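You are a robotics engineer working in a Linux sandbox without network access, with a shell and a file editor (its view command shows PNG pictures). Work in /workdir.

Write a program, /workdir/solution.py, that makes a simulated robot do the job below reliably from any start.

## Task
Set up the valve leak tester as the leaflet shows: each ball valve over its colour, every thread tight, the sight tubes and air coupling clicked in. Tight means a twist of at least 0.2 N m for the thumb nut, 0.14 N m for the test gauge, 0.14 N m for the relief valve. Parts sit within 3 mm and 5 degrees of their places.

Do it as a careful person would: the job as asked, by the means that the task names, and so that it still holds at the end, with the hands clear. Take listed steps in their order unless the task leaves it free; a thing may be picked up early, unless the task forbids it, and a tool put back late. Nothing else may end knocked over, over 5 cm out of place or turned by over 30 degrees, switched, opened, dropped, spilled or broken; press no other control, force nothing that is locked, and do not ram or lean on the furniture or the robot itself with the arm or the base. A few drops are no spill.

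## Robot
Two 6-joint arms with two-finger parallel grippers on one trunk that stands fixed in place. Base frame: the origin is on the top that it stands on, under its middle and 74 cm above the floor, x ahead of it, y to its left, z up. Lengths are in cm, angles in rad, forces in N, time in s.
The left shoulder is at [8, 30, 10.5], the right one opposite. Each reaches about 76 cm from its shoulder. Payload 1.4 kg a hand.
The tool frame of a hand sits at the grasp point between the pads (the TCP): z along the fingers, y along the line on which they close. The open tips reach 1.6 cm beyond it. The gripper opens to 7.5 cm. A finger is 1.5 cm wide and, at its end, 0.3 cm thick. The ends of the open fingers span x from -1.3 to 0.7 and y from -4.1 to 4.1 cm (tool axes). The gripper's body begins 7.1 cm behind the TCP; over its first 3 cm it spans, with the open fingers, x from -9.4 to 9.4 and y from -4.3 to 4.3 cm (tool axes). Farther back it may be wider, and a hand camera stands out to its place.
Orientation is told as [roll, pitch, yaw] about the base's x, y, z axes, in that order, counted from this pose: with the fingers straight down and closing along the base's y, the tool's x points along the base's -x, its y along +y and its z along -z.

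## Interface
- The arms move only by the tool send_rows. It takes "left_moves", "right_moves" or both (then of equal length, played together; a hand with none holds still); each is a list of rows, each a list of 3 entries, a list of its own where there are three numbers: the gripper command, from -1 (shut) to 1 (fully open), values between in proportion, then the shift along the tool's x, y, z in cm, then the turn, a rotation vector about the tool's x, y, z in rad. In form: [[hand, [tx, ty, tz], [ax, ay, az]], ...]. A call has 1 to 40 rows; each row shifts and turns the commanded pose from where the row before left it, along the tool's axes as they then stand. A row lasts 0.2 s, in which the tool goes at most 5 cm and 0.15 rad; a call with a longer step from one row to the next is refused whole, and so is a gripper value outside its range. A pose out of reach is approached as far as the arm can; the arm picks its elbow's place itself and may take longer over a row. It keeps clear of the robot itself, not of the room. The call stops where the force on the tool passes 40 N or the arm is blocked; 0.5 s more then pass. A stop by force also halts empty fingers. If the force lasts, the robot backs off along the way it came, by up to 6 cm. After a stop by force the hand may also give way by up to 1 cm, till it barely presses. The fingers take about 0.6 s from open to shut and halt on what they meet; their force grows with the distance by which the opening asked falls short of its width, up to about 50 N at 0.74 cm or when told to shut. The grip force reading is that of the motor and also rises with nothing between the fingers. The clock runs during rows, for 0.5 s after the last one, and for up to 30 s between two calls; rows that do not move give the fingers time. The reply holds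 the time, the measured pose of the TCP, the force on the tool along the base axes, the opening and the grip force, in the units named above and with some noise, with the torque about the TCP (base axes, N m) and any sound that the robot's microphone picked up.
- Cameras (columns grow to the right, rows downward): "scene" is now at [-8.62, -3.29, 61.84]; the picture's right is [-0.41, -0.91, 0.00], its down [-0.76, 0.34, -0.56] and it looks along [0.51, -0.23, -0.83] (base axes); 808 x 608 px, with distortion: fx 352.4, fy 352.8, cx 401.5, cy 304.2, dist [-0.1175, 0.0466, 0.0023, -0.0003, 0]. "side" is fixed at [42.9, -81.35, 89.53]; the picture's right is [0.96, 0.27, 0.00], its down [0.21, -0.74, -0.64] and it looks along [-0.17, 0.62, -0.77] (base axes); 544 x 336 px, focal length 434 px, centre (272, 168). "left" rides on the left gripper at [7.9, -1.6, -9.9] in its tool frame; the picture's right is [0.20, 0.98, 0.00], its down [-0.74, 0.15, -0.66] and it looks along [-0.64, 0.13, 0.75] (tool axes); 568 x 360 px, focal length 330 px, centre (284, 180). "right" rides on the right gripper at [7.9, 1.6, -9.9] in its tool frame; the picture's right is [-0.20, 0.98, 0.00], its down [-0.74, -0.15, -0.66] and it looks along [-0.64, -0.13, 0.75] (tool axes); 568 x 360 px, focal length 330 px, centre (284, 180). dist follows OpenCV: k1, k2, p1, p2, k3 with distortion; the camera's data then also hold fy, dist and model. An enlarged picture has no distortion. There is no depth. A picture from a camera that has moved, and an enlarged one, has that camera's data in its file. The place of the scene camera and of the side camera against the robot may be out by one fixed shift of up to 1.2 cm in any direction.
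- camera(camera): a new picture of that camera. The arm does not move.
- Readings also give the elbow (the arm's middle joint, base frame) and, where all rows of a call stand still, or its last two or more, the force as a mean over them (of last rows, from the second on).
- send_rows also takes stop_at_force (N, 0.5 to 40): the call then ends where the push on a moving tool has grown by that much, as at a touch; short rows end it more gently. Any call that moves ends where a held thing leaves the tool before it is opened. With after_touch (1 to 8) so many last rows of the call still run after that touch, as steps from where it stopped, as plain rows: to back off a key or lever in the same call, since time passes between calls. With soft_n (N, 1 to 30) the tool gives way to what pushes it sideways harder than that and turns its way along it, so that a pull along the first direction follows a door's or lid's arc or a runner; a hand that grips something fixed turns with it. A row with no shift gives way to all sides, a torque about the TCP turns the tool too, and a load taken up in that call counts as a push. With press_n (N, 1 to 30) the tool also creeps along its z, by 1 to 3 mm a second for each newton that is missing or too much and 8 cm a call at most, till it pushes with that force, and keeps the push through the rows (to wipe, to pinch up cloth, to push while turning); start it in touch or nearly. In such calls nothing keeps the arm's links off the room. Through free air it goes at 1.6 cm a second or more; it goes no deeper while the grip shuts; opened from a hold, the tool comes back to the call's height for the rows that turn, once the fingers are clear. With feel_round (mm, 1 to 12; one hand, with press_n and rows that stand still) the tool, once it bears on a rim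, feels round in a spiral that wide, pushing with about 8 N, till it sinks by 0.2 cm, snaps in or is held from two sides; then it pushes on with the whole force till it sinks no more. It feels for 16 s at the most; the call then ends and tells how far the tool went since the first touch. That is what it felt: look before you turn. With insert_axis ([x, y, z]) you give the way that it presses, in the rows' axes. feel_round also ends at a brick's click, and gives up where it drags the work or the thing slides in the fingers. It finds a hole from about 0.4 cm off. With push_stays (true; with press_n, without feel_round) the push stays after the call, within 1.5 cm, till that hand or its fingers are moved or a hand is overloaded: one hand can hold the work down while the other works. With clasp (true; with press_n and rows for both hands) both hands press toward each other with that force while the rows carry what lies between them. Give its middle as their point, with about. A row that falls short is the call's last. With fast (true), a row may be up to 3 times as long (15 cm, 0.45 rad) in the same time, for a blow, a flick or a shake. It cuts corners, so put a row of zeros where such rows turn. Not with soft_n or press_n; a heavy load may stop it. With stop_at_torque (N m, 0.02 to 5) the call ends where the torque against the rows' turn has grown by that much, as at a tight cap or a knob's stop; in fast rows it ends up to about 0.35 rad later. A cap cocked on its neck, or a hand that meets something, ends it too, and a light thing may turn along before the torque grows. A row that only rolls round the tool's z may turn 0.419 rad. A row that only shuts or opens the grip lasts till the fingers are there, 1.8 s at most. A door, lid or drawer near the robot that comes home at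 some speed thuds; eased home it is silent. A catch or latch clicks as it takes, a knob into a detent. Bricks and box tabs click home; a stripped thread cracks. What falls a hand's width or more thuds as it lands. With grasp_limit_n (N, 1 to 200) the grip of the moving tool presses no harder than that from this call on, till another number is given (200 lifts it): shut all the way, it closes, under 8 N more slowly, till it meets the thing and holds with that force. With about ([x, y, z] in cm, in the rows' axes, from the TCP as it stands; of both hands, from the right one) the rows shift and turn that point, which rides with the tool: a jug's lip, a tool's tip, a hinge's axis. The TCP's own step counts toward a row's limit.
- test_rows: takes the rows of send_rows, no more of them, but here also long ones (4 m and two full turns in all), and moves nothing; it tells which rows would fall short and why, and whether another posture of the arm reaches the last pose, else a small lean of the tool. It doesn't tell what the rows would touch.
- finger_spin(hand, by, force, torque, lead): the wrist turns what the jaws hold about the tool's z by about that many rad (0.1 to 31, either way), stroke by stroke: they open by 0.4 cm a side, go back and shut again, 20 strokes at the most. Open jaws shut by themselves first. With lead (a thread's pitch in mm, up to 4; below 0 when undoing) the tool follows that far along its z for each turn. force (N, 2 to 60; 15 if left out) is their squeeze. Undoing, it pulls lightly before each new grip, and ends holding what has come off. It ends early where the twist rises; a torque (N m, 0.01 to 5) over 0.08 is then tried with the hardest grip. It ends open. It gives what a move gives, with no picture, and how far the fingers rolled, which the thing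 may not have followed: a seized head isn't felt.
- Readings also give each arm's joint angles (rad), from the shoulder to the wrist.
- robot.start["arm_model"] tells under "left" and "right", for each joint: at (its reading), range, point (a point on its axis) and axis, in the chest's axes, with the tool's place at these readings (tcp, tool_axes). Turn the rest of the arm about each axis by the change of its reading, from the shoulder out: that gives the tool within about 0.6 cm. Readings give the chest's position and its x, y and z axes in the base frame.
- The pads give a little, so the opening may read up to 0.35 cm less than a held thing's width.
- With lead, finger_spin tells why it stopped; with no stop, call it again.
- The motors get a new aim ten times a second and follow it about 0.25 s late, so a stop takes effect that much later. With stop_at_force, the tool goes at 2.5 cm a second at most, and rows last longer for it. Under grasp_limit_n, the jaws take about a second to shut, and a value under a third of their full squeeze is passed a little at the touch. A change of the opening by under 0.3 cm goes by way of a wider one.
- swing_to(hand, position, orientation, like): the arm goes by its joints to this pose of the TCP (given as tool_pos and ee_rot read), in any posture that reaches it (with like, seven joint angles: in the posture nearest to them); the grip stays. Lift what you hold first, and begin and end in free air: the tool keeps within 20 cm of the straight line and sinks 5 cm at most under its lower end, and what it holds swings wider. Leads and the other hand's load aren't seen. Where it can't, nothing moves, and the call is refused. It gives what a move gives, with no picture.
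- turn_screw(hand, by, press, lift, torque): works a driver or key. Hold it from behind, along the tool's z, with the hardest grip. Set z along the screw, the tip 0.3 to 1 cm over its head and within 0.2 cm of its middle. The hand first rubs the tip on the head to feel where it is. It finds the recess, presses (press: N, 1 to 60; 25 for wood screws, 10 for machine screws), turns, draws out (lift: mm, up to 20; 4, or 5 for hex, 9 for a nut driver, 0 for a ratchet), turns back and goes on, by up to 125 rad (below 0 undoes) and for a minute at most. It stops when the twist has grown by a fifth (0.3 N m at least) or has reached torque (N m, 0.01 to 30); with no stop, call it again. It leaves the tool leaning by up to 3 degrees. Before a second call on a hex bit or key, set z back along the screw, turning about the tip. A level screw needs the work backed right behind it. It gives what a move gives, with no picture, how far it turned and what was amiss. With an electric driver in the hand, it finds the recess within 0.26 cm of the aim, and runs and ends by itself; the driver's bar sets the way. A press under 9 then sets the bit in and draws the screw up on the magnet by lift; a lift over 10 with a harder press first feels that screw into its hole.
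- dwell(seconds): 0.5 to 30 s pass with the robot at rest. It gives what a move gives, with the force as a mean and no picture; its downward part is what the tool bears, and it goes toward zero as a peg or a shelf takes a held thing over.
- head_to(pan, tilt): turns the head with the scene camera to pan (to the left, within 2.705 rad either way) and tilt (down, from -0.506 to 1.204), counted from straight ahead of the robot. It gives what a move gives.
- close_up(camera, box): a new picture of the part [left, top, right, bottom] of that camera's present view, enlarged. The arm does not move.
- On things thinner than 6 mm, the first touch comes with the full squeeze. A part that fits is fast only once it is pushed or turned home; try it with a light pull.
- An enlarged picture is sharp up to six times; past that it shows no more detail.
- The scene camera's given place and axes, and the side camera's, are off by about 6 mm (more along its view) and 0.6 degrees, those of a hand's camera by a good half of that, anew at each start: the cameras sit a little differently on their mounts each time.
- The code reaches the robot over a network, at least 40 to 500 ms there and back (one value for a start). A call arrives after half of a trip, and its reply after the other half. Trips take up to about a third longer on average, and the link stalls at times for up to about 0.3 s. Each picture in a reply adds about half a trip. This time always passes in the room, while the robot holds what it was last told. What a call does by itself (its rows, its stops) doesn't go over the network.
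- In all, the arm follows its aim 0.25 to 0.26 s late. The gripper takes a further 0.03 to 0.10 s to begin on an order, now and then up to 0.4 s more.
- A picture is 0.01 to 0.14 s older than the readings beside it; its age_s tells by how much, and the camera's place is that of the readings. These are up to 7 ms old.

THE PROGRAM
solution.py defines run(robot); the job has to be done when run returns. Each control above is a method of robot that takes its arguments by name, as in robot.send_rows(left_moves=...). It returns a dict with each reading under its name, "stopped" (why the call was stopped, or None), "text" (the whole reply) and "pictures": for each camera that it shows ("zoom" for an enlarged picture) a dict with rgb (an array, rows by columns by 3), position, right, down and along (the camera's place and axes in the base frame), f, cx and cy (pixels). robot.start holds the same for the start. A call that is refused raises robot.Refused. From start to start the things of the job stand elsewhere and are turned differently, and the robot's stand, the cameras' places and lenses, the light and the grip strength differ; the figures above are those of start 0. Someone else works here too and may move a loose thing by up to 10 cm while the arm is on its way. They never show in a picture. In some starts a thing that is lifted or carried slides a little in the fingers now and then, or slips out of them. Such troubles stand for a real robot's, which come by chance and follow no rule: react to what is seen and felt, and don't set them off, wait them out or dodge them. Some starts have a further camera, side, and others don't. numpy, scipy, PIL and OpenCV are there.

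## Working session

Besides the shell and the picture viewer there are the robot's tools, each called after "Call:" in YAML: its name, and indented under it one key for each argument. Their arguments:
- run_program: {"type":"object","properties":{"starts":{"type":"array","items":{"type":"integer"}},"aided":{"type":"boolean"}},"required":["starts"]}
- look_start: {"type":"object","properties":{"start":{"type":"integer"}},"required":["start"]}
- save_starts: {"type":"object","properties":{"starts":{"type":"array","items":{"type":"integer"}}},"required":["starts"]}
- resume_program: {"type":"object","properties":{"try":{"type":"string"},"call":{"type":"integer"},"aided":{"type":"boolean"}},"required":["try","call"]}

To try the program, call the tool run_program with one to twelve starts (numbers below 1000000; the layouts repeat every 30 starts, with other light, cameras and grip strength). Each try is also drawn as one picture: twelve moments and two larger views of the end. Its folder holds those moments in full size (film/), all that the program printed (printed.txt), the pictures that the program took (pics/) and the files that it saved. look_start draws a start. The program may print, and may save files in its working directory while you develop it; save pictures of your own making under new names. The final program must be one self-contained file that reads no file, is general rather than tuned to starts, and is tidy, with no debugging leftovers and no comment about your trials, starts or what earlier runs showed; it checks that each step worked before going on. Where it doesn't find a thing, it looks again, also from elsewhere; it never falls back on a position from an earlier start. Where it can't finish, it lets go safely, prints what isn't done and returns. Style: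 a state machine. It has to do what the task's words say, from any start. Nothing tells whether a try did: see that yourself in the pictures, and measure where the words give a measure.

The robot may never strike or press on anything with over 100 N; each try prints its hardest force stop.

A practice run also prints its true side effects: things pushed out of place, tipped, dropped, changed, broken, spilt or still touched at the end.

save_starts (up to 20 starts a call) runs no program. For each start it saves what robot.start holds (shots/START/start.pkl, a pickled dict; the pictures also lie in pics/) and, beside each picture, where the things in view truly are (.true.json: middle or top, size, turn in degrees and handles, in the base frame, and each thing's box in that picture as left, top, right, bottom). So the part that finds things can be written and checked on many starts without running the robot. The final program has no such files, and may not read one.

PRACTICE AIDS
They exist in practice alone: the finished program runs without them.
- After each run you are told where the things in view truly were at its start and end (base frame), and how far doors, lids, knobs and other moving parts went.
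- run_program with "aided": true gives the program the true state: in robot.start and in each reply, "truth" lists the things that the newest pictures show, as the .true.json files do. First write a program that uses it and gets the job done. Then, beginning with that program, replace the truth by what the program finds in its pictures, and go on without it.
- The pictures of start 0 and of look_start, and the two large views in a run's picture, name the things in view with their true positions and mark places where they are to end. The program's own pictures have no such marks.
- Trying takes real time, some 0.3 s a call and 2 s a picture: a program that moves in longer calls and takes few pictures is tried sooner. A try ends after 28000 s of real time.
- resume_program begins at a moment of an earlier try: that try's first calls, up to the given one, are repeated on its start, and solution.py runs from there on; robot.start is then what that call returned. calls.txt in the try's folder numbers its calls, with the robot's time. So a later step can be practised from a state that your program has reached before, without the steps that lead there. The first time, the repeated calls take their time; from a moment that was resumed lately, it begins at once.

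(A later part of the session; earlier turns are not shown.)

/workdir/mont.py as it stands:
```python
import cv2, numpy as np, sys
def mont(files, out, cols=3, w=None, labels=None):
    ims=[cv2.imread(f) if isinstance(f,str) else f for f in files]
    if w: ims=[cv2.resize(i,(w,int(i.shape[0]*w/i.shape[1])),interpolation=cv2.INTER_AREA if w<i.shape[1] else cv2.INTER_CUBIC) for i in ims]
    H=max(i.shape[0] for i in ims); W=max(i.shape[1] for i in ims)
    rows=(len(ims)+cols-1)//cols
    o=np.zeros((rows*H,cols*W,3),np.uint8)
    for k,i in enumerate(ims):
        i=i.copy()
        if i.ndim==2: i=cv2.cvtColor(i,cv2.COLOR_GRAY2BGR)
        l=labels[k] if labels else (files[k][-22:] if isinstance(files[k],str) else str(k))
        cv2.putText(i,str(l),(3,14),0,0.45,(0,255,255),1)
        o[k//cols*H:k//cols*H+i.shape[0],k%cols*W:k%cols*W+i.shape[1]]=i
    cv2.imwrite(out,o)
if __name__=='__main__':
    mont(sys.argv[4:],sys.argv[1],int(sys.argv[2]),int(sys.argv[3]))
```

```bash
cd /workdir; d=$(ls -d runs/* | tail -1); cut -c1-220 $d/printed.txt; python3 mont.py tmp/a.png 4 500 $(ls $d/x0*left.png | head -16)
```

```text
0 swing t 1.1 cmd [30. 30. 13.] err [ 0.11 -0.21  0.02] qe [ -2  14 -15  12  -9   7] q [-0.002  0.059  1.745  1.349  1.562  0.007] F [3.2, -0.8, 1.4] M [-0.05, 0.08, 0.03] o 7.5 0.0  
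1 fr t 2.2 cmd [30. 30. 13.] err [ 0.09 -0.21  0.02] qe [ -2  14 -15  12  -9   7] q [-0.002  0.059  1.745  1.349  1.562  0.007] F [3.0, 0.1, 1.6] M [0.0, 0.05, 0.04] o 7.5 0.1  
2 fr t 3.2 cmd [30. 30. 13.] err [ 0.08 -0.21  0.01] qe [ -2  14 -15  12  -9   7] q [-0.002  0.059  1.745  1.349  1.562  0.007] F [3.6, -0.9, 1.4] M [0.01, 0.05, -0.01] o 7.5 0.0  
3 fr t 4.3 cmd [30.2 30.  13. ] err [-0.12 -0.16  0.02] qe [ 0  7 -7 12 -9  5] q [-0.     0.059  1.745  1.349  1.562  0.005] F [2.2, 0.4, 0.9] M [-0.03, 0.05, 0.03] o 7.5 0.1  
4 fr t 5.3 cmd [30.4 30.  13. ] err [-0.31 -0.14  0.01] qe [ 0  1  1 11 -9  3] q [-0.     0.061  1.745  1.349  1.562  0.003] F [-1.3, -0.5, -0.6] M [-0.01, 0.03, 0.04] o 7.5 0.0  
5 fr t 6.3 cmd [30.6 30.  13. ] err [-0.45 -0.15  0.01] qe [ 0 -6  8 11 -9  3] q [-0.     0.061  1.744  1.349  1.562  0.003] F [-3.5, 0.2, -0.7] M [-0.02, 0.0, 0.04] o 7.5 0.1  
6 fr t 7.4 cmd [30.8 30.  13. ] err [-0.45 -0.12  0.03] qe [ 0 -7  9 10 -7  3] q [-0.     0.068  1.737  1.349  1.564  0.003] F [-2.0, -0.8, -1.0] M [0.02, 0.06, 0.01] o 7.5 0.0  
7 fr t 8.4 cmd [31. 30. 13.] err [-0.41 -0.13  0.03] qe [ 0 -6  8 10 -7  3] q [-0.     0.077  1.728  1.349  1.564  0.003] F [-2.8, -0.7, -1.5] M [-0.01, 0.03, -0.01] o 7.5 0.2  
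8 fr t 9.5 cmd [30.8 30.  13. ] err [-0.21 -0.12  0.04] qe [ 2  0  0 10 -7  3] q [0.002 0.075 1.728 1.349 1.564 0.003] F [-0.5, -0.9, -0.4] M [-0.05, 0.05, -0.02] o 7.5 0.0  
9 fr t 10.5 cmd [30.6 30.  13. ] err [-0.02 -0.14  0.04] qe [ 0  8 -8 11 -7  3] q [-0.     0.075  1.728  1.349  1.564  0.003] F [1.7, -1.0, 1.2] M [-0.05, 0.1, 0.06] o 7.5 0.0  
10 fr t 11.5 cmd [30.4 30.  13. ] err [ 0.04 -0.14 -0.03] qe [ 0 12 -9  9 -7  3] q [-0.     0.072  1.735  1.347  1.564  0.003] F [2.8, -0.2, 0.5] M [0.0, 0.02, -0.01] o 7.5 0.1  
11 fr t 12.6 cmd [30.2 30.  13. ] err [ 0.06 -0.12 -0.05] qe [ 0 13 -8  7 -7  3] q [-0.     0.065  1.744  1.344  1.564  0.003] F [2.4, -1.0, 0.9] M [-0.04, 0.06, 0.05] o 7.5 0.0  
12 fr t 13.6 cmd [30. 30. 13.] err [ 0.09 -0.11 -0.04] qe [ 0 11 -9  7 -7  3] q [-0.     0.056  1.751  1.344  1.564  0.003] F [3.7, -0.5, 2.2] M [-0.01, 0.03, 0.02] o 7.5 0.0  
13 fr t 14.7 cmd [30.  30.2 13. ] err [ 0.06 -0.22 -0.05] qe [-4 11 -8  5 -7  7] q [0.003 0.056 1.752 1.342 1.564 0.   ] F [2.3, -1.6, 1.4] M [0.01, 0.05, 0.02] o 7.5 0.1  
14 fr t 15.8 cmd [30.  30.4 13. ] err [ 0.02 -0.18 -0.08] qe [-2 11 -6  5 -7  5] q [ 0.012  0.056  1.754  1.342  1.564 -0.009] F [2.9, -1.0, 0.7] M [0.0, 0.0, 0.01] o 7.5 0.0  
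15 fr t 16.8 cmd [30.  30.6 13. ] err [ 0.02 -0.22 -0.08] qe [-4 11 -6  5 -7  5] q [ 0.017  0.056  1.754  1.342  1.564 -0.016] F [2.5, -1.0, 0.7] M [-0.02, 0.0, 0.03] o 7.5 0.0  
16 fr t 17.9 cmd [30.  30.8 13. ] err [ 0.01 -0.2  -0.08] qe [-2  9 -6  5 -7  5] q [ 0.026  0.054  1.754  1.342  1.564 -0.023] F [1.3, -0.5, 0.4] M [0.04, 0.0, 0.03] o 7.5 0.1  
17 fr t 18.9 cmd [30. 31. 13.] err [ 0.   -0.17 -0.08] qe [-2  9 -5  5 -7  5] q [ 0.033  0.054  1.754  1.342  1.564 -0.03 ] F [1.1, -0.6, 0.2] M [-0.02, 0.0, 0.02] o 7.5 0.1  
18 fr t 20.0 cmd [30.  30.8 13. ] err [ 0.   -0.05 -0.1 ] qe [ 3  9 -6  5 -7 -2] q [ 0.031  0.054  1.754  1.342  1.564 -0.03 ] F [2.0, 0.3, 0.8] M [-0.02, 0.01, -0.01] o 7.5 0.0  
19 fr t 21.0 cmd [30.  30.6 13. ] err [ 0.02  0.07 -0.08] qe [ 7  9 -6  5 -7 -7] q [ 0.028  0.054  1.754  1.342  1.564 -0.028] F [1.9, 0.3, 1.2] M [0.01, 0.01, -0.03] o 7.5 0.1  
20 fr t 22.1 cmd [30.  30.4 13. ] err [ 0.01  0.12 -0.09] qe [ 9  9 -6  5 -7 -9] q [ 0.023  0.054  1.754  1.342  1.564 -0.023] F [2.1, 0.1, 0.4] M [-0.08, -0.01, -0.02] o 7.5 0.1  
21 fr t 23.1 cmd [30.  30.2 13. ] err [ 0.03  0.06 -0.07] qe [ 7  9 -6  5 -7 -7] q [ 0.014  0.054  1.754  1.342  1.564 -0.014] F [1.4, 0.6, 1.0] M [-0.05, 0.04, -0.04] o 7.5 0.0  
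22 fr t 24.2 cmd [30. 30. 13.] err [ 0.01  0.07 -0.08] qe [ 7  9 -6  5 -7 -9] q [ 0.007  0.054  1.754  1.342  1.564 -0.009] F [1.5, 0.4, 0.0] M [-0.05, 0.07, -0.02] o 7.5 0.2  
23 fr t 25.2 cmd [30. 30. 11.] err [0.02 0.1  0.18] qe [  7   7 -13  13  -7  -9] q [ 0.007  0.054  1.824  1.271  1.564 -0.009] F [2.2, 1.0, 1.3] M [-0.02, 0.08, -0.03] o 7.5 0.0  
24 fr t 26.3 cmd [30.  30.  11.2] err [ 0.01  0.09 -0.02] qe [ 7  5 -3  5 -7 -9] q [ 0.007  0.052  1.826  1.271  1.564 -0.009] F [2.2, 0.2, 0.8] M [-0.03, 0.02, -0.07] o 7.5 0.0  
25 fr t 27.4 cmd [30.  30.  11.4] err [-0.02  0.09 -0.21] qe [ 7  8  2 -1 -7 -7] q [ 0.007  0.054  1.824  1.272  1.564 -0.007] F [1.2, 1.7, 0.0] M [-0.04, -0.01, -0.03] o 7.5 0.0  
26 fr t 28.4 cmd [30.  30.  11.6] err [-0.09  0.04 -0.36] qe [ 5  8  9 -5 -7 -7] q [ 0.005  0.054  1.824  1.276  1.564 -0.007] F [-0.2, 0.2, -0.9] M [-0.01, -0.04, 0.01] o 7.5 0.1  
27 fr t 29.5 cmd [30.  30.  11.8] err [-0.04  0.05 -0.34] qe [ 5  7  6 -4 -7 -7] q [ 0.005  0.052  1.813  1.285  1.564 -0.007] F [-0.5, 0.8, -1.4] M [-0.01, -0.03, -0.04] o 7.5 0.0  
28 fr t 30.5 cmd [30. 30. 12.] err [-0.05  0.02 -0.42] qe [ 5  7 11 -7 -7 -5] q [ 0.005  0.052  1.81   1.29   1.564 -0.005] F [-0.7, 0.7, -0.7] M [-0.03, -0.07, -0.06] o 7.5 0.0  
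29 fr t 31.6 cmd [30. 30. 14.] err [-0.11  0.03 -0.39] qe [ 5  6 11 -5 -7 -5] q [ 0.005  0.052  1.73   1.372  1.564 -0.005] F [-2.1, 1.9, -2.8] M [-0.07, -0.04, -0.03] o 7.5 0.1  
30 go t 33.4 cmd [24. 32. 15.] err [ 0.23 -0.13 -0.06] qe [-6  2  0 -9 -2  0] q [ 0.105 -0.173  1.885  1.422  1.569  0.   ] F [0.3, 0.1, 0.7] M [-0.02, -0.05, -0.03] o 7.5 0.1  
32 go t 35.3 cmd [27. 32. 16.] err [-0.12  0.07 -0.2 ] qe [  6  -8  15 -10  -4   0] q [ 0.101 -0.066  1.758  1.447  1.567  0.   ] F [-2.5, -0.8, -1.8] M [0.03, -0.06, 0.02] o 7.5 0.0  
34 go t 37.3 cmd [26. 32. 10.] err [0.07 0.04 0.04] qe [ 3 11 -9  8 -2  0] q [ 0.103 -0.087  2.009  1.23   1.569  0.   ] F [1.6, 0.1, 2.7] M [0.01, 0.04, 0.01] o 7.5 0.1  
36 go t 39.4 cmd [26. 38. 10.] err [-0.31 -0.24 -0.04] qe [-5 -9 10  4  2 13] q [ 0.325 -0.058  1.983  1.222  1.573 -0.237] F [-1.9, -2.1, -0.7] M [-0.04, 0.03, -0.01] o 7.5 0.0  
38 go t 42.2 cmd [26. 26. 10.] err [ 0.15 -0.07  0.04] qe [ 3  7 -9  1 -7 -3] q [-0.194 -0.079  1.998  1.222  1.564 -0.003] F [1.5, 0.5, 1.3] M [-0.06, 0.04, -0.04] o 7.5 0.1  
40 go t 44.5 cmd [30. 32. 20.] err [ 0.1  -0.13 -0.42] qe [ -6   5  11 -10   2   0] q [ 0.077 -0.178  1.691  1.335  1.573  0.   ] F [-0.2, -1.5, -2.3] M [0.01, -0.05, 0.03] o 7.5 0.0  
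42 go t 46.6 cmd [34. 32. 20.] err [-0.01  0.06  0.14] qe [  1  10 -17  16   3   0] q [ 0.072 -0.213  1.738  1.126  1.574  0.   ] F [1.7, 0.0, 2.5] M [-0.02, 0.01, -0.04] o 7.5 0.0  
44 go t 51.6 cmd [28. 34. 14.] err [ 0.22 -0.01  0.25] qe [-8 -5 -7 -4  3 -3] q [ 0.363 -0.161  1.902  1.384  1.574  1.306] F [0.8, 0.3, 1.6] M [0.0, 0.01, -0.05] o 7.5 0.1  
46 go t 53.7 cmd [28. 40. 12.] err [-0.05 -0.12  0.3 ] qe [-7 -7 -7  9  5 -4] q [ 0.597 -0.096  1.923  1.309  1.576  1.319] F [0.0, -1.3, 1.2] M [0.01, 0.03, 0.01] o 7.5 0.0  
48 go t 62.5 cmd [28. 30. 14.] err [ 0.16  0.04 -0.22] qe [  7   5   3 -11  -5   4] q [-0.187 -0.164  1.923  1.379  1.566 -1.302] F [2.0, 0.3, 0.2] M [-0.05, -0.01, 0.04] o 7.5 0.1  
50 go t 64.8 cmd [28. 22. 12.] err [-0.09 -0.05  0.16] qe [  1 -12   2  -1  -5   6] q [-0.531 -0.129  1.958  1.302  1.566 -1.311] F [-0.8, 2.1, 1.0] M [-0.01, 0.08, 0.01] o 7.5 0.0  
52 go t 68.5 cmd [28. 32. 14.] err [-0.08 -0.04 -0.16] qe [ -6  -9  15 -10   2 -11] q [-0.04  -0.079  1.848  1.368  1.573 -0.686] F [-2.1, -0.4, -0.7] M [-0.01, 0.01, -0.02] o 7.5 0.0  
54 go t 73.5 cmd [28. 32. 14.] err [-0.17 -0.07 -0.16] qe [-5 -6 12 -5  3 -6] q [ 0.197 -0.066  1.836  1.372  1.574  0.583] F [-1.6, 0.1, -1.7] M [-0.03, -0.04, 0.0] o 7.5 0.1  
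56 go t 76.6 cmd [22. 32. 12.] err [ 0.03  0.08 -0.01] qe [ 3 11 -7  5  2  7] q [ 0.127 -0.246  2.061  1.335  1.573  0.007] F [1.6, 0.2, 1.3] M [0.01, 0.04, 0.03] o 7.5 0.1  
58 go t 78.5 cmd [22. 32.  8.] err [0.09 0.06 0.29] qe [  3  -2 -11   8   2   5] q [ 0.127 -0.246  2.206  1.176  1.573  0.005] F [-0.9, 0.0, 1.1] M [0.03, 0.0, 0.04] o 7.5 0.1  
60 go t 81.3 cmd [30. 32. 12.] err [-0.1   0.11 -0.16] qe [  4 -10  17 -14   2  -2] q [ 0.087  0.129  1.735  1.37   1.573 -0.002] F [-2.8, 0.7, -1.1] M [0.0, 0.0, 0.0] o 7.5 0.0  
62 go t 85.0 cmd [24. 46. 12.] err [ 0.1  -0.02 -0.03] qe [ -6  13 -11   8   5   4] q [ 0.593  0.007  1.841  1.304  1.576 -0.768] F [2.0, 1.4, 0.9] M [-0.05, 0.04, 0.02] o 7.5 0.1  
64 go t 88.7 cmd [24. 46. 12.] err [-0.22 -0.25 -0.12] qe [-6 -4 10  3  3 -9] q [ 0.721  0.044  1.806  1.3    1.574 -0.009] F [-1.9, -1.7, 0.2] M [-0.06, 0.05, -0.01] o 7.5 0.0  
66 go t 91.2 cmd [18. 54. 12.] err [ 0.04 -0.24 -0.18] qe [-7 -6 15 -8  5  0] q [1.1   0.147 1.696 1.3   1.576 0.   ] F [-0.5, -2.8, -2.0] M [0.0, 0.03, 0.0] o 7.5 0.0  
68 go t 97.4 cmd [24. 18. 13.] err [ 0.1  -0.08 -0.13] qe [ 2  5  0 -5 -5  0] q [-0.586 -0.04   1.85   1.332  1.566  0.   ] F [2.2, -0.4, 0.6] M [-0.04, 0.03, 0.04] o 7.5 0.1  
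70 go t 101.7 cmd [24. 18. 13.] err [ 0.09 -0.07 -0.13] qe [ -2   5   0  -6  -4 -14] q [-0.415 -0.133  1.934  1.34   1.567  1.011] F [1.9, -1.0, 1.3] M [0.06, 0.02, -0.02] o 7.5 0.1  
72 go t 105.9 cmd [22. 12. 13.] err [-0.18  0.24 -0.14] qe [ 4 -8 15 -2 -4  7] q [-0.84   0.04   1.772  1.335  1.567  0.007] F [-2.3, 2.5, -2.6] M [0.03, -0.05, 0.03] o 7.5 0.1  
74 go t 108.6 cmd [36. 10. 12.] err [-0.5   0.17  0.  ] qe [ -4 -18  27  -5   2   0] q [-0.592  0.407  1.342  1.297  1.573  0.   ] F [-6.2, 3.1, -3.2] M [0.0, -0.05, -0.01] o 7.5 0.0  
76 go t 114.4 cmd [38. 34. 12.] err [ 0.27 -0.06 -0.29] qe [ -7  15  -7  -4   3 -13] q [0.251 0.23  1.599 1.316 1.574 1.353] F [2.9, -0.6, 0.0] M [0.02, -0.02, 0.0] o 7.5 0.1  
78 go t 124.3 cmd [38. 34. 12.] err [ 0.01  0.16 -0.27] qe [ 7  8  1 -2 -2 -1] q [-0.003  0.223  1.607  1.318  1.569 -1.367] F [2.8, 1.2, 1.2] M [0.0, 0.03, 0.04] o 7.5 0.0  
80 go t 134.1 cmd [24. 16. 14.] err [ 0.05  0.08 -0.12] qe [  7   1   6  -9  -7 -20] q [-0.466 -0.138  1.901  1.377  1.564  1.292] F [1.9, 1.0, 1.6] M [0.0, 0.0, -0.02] o 7.5 0.0  
83 grip t 136.6 cmd [24. 16. 14.] err [-0.01 -0.02 -0.15] qe [ 0 -1  6 -9 -2 -8] q [-0.473 -0.14   1.901  1.377  1.569  1.304] F [1.3, -0.9, 1.2] M [0.01, 0.03, 0.0] o 0.0 38.7  
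```

View /workdir/tmp/a.png

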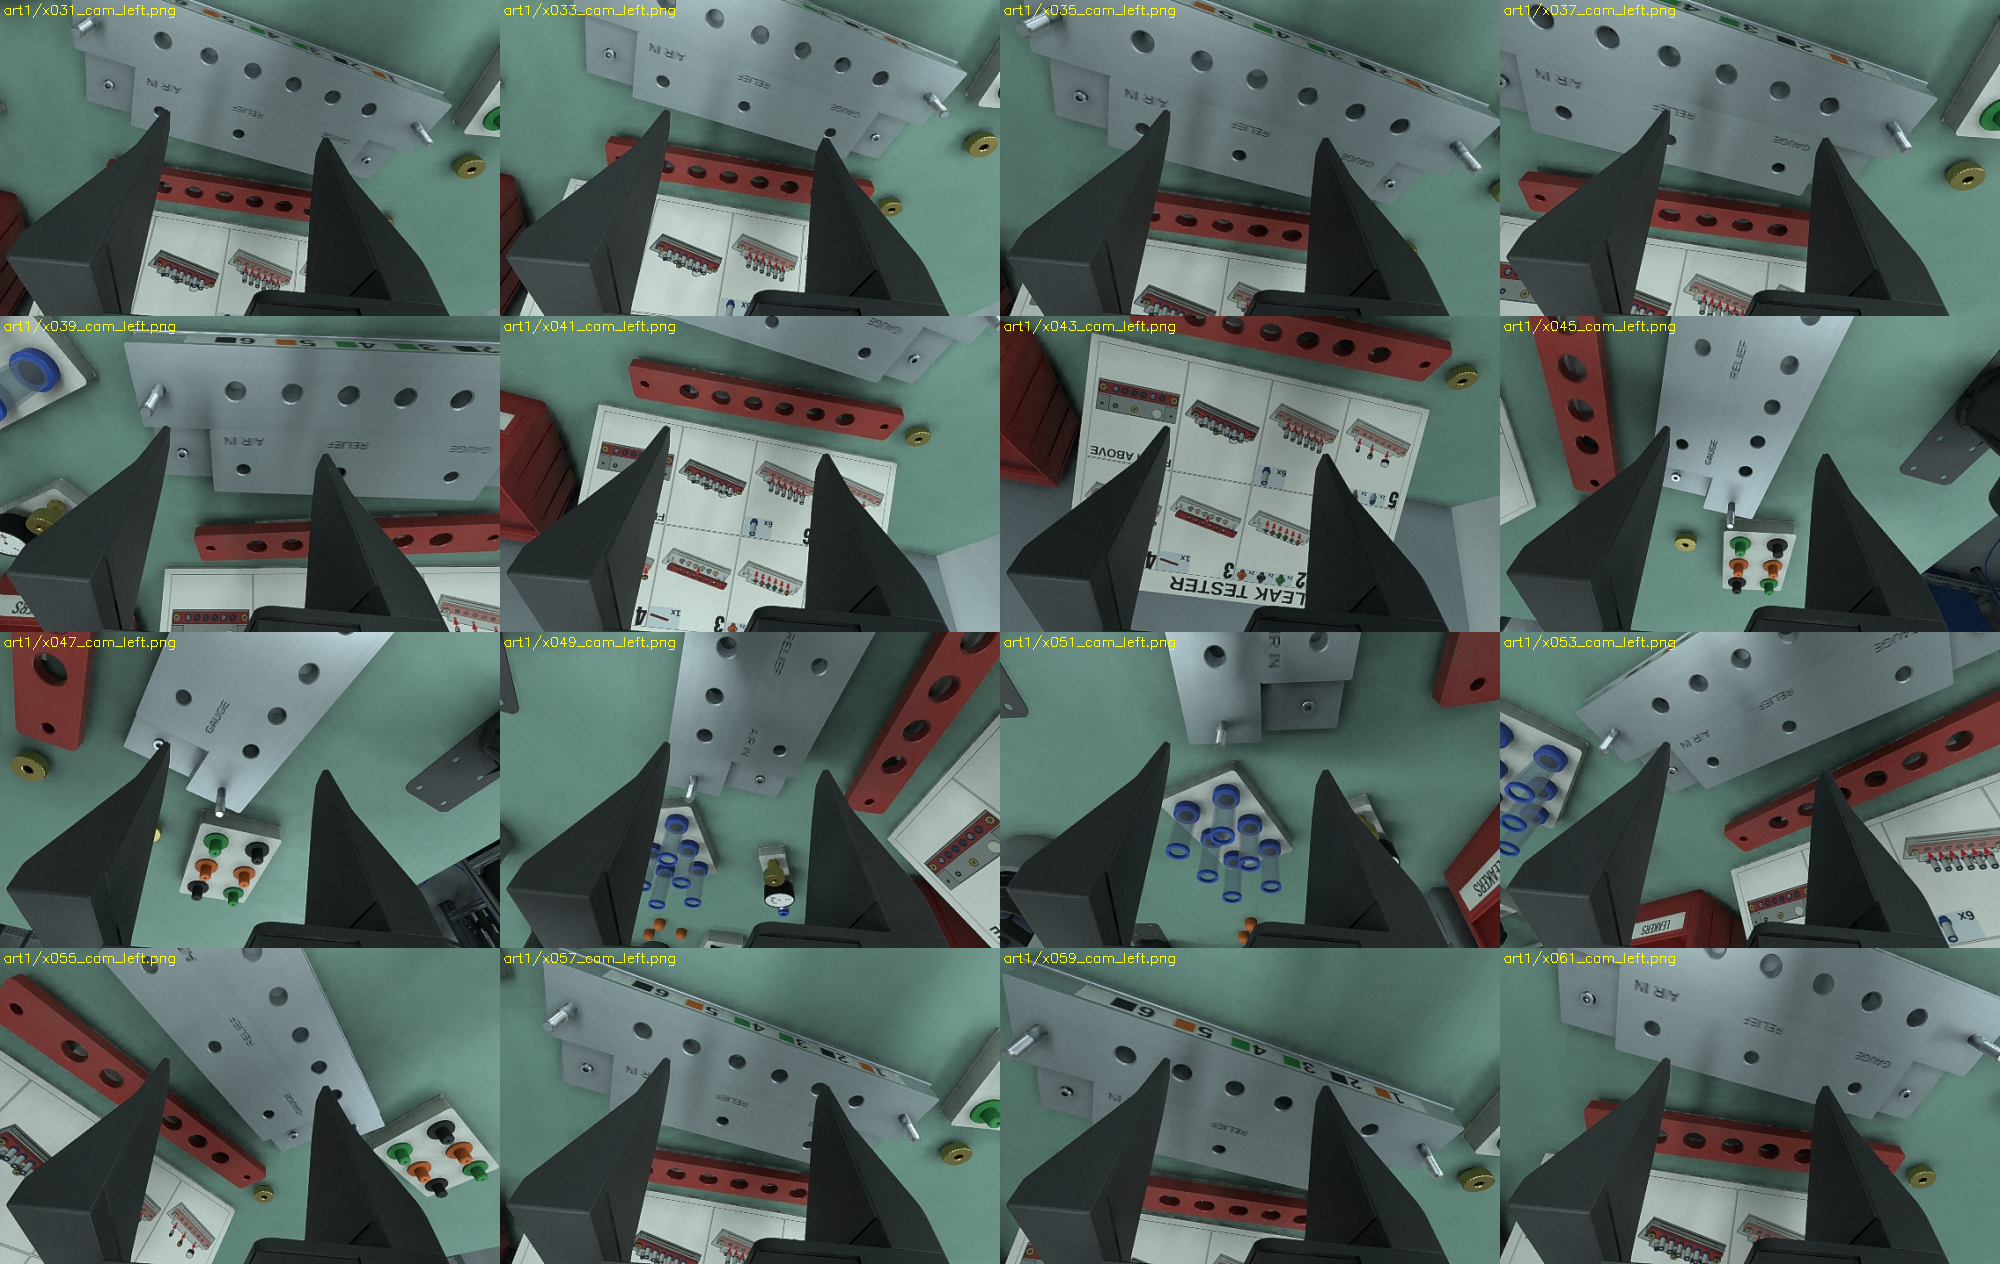

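```bash
cd /workdir && d=runs/005_start1; ls -l --time-style=full-iso $d $d/film | awk '{print $7,$9}' | sort | sed -n '1,60p' | cut -c1-12,19- | tr '\n' ';'; python3 mont.py tmp/a.png 3 600 $(ls $d/x0*left.png | tail -10|head -9)
```

```text
 ; ; ; ; ;00:00:00.000 00_0s.png;00:00:00.000 01_11s.png;00:00:00.000 02_21s.png;00:00:00.000 03_32s.png;00:00:00.000 04_42s.png;00:00:00.000 05_63s.png;00:00:00.000 06_79s.png;00:00:00.000 07_91s.png;00:00:00.000 08_106s.png;00:00:00.000 09_123s.png;00:00:00.000 10_134s.png;00:00:00.000 11_137s.png;00:00:00.000 calls.txt;00:00:00.000 film.png;04:52:29.036 solution.py;04:53:31.564 x031_cam_left.png;04:53:35.148 x033_cam_left.png;04:53:38.828 x035_cam_left.png;04:53:43.188 x037_cam_left.png;04:53:49.740 x039_cam_left.png;04:53:56.184 x041_cam_left.png;04:54:00.824 x043_cam_left.png;04:54:11.700 x045_cam_left.png;04:54:15.508 x047_cam_left.png;04:54:34.056 x049_cam_left.png;04:54:38.804 x051_cam_left.png;04:54:45.860 x053_cam_left.png;04:54:54.124 x055_cam_left.png;04:55:00.460 x057_cam_left.png;04:55:04.864 x059_cam_left.png;04:55:10.972 x061_cam_left.png;04:55:19.336 x063_cam_left.png;04:55:26.364 x065_cam_left.png;04:55:32.904 x067_cam_left.png;04:55:44.516 x069_cam_left.png;04:55:52.956 x071_cam_left.png;04:56:01.060 x073_cam_left.png;04:56:07.048 x075_cam_left.png;04:56:20.060 x077_cam_left.png;04:56:37.808 x079_cam_left.png;04:56:55.912 x081_cam_scene.png;04:56:57.272 x082_cam_side.png;04:57:01.320 printed.txt;04:57:02.544 x084_cam_left.png;04:57:04.775 pics;04:57:04.824 x085_cam_scene.png;04:57:04.829 log.pkl;04:57:21.568 film;
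```

View /workdir/tmp/a.png

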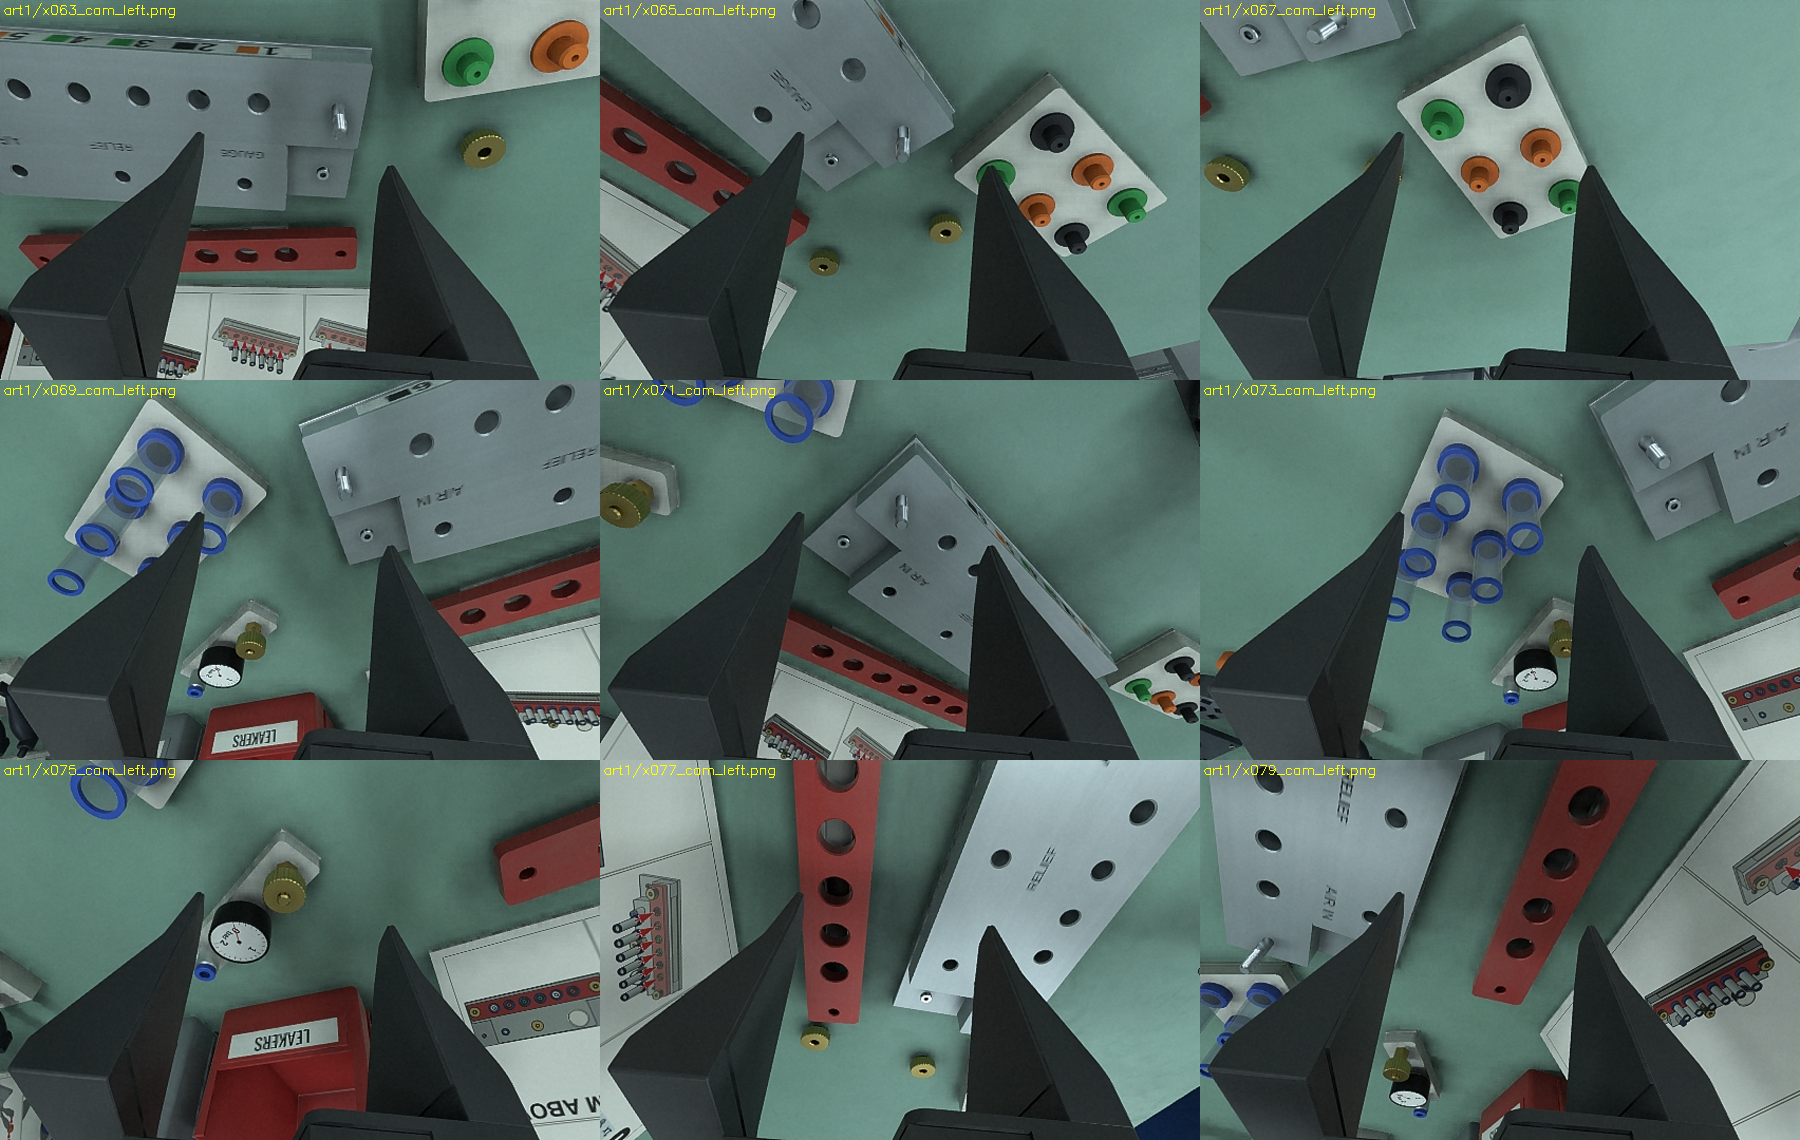

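```bash
cd /workdir && cat > t2.py <<'E'
import json,numpy as np,cv2
np.set_printoptions(suppress=True,precision=2)
c=json.load(open('runs/003_start0/pics/007_zoom.json')); print(c)
def ray(c,u,v): return np.array(c['right'])*(u-c['cx'])/c['f']+np.array(c['down'])*(v-c['cy'])/c['f']+np.array(c['along'])
def hit(c,u,v,z):
    d=ray(c,u,v); p=np.array(c['position']); return p+d*(z-p[2])/d[2]
H=[(412,405),(441,347),(469,292),(496,241),(521,192),(546,145)]
z=3.
P=np.array([hit(c,*h,z) for h in H]); o=P.mean(0); ex=(P[-1]-P[0]); ex/=np.linalg.norm(ex); ey=np.cross([0,0,1],ex)
print(o,np.degrees(np.arctan2(ex[1],ex[0])))
def L(u,v,z): p=hit(c,u,v,z)-o; return np.array([p@ex,p@ey])
for n,pts,z in [('holes',H,3),('ports',[(304,345),(379,217),(435,121)],3),('studs',[(368,488),(577,86)],3),('top',[(409,533),(302,497),(343,415),(234,379),(415,81),(513,108),(540,56),(633,81)],3),('screw',[(257,456),(472,83)],.7),('base',[(191,479),(416,558),(447,51)],.5),('plate',[(44,360),(103,291),(144,242),(183,194),(221,149),(257,107),(291,66),(335,14)],2.4)]:
    print(n,np.array([L(*p,z) for p in pts]).tolist().__repr__()[:0],[np.round(L(*p,z),2).tolist() for p in pts])
E
python3 t2.py; python3 -c "
import cv2
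a=cv2.imread('/workdir/runs/005_start1/x059_cam_left.png'); cv2.imwrite('/workdir/tmp/a.png',cv2.resize(a,None,fx=3,fy=3,interpolation=cv2.INTER_CUBIC))"
python3 mont.py tmp/b.png 2 808 runs/005_start1/x08{1,2,4,5}*
```

```text
{'position': [-8.62, -3.29, 61.84], 'right': [-0.4072, -0.9133, 0.0], 'down': [-0.7584, 0.3381, -0.5573], 'along': [0.509, -0.2269, -0.8303], 'f': 1410.6, 'cx': 553.2, 'cy': 343.0, 'age_s': 0.088}
[ 33.33 -17.98   3.  ] -45.07146295264428
holes  [[-9.04, -0.03], [-5.41, 0.01], [-1.77, 0.03], [1.8, -0.0], [5.39, 0.01], [9.03, -0.03]]
ports  [[-7.77, 6.48], [1.06, 6.45], [8.47, 6.44]]
studs  [[-13.95, 0.03], [13.86, -0.06]]
top  [[-15.39, -2.74], [-15.49, 2.71], [-10.76, 2.87], [-10.83, 8.8], [10.89, 8.76], [10.96, 2.72], [15.33, 2.79], [15.38, -2.92]]
screw  [[-13.29, 6.68], [13.95, 6.62]]
base  [[-15.52, 9.19], [-15.42, -2.88], [16.04, 9.16]]
plate  [[-12.96, 18.55], [-8.16, 18.03], [-4.57, 17.68], [-0.9, 17.39], [2.73, 17.02], [6.29, 16.63], [9.91, 16.3], [14.75, 15.81]]
```

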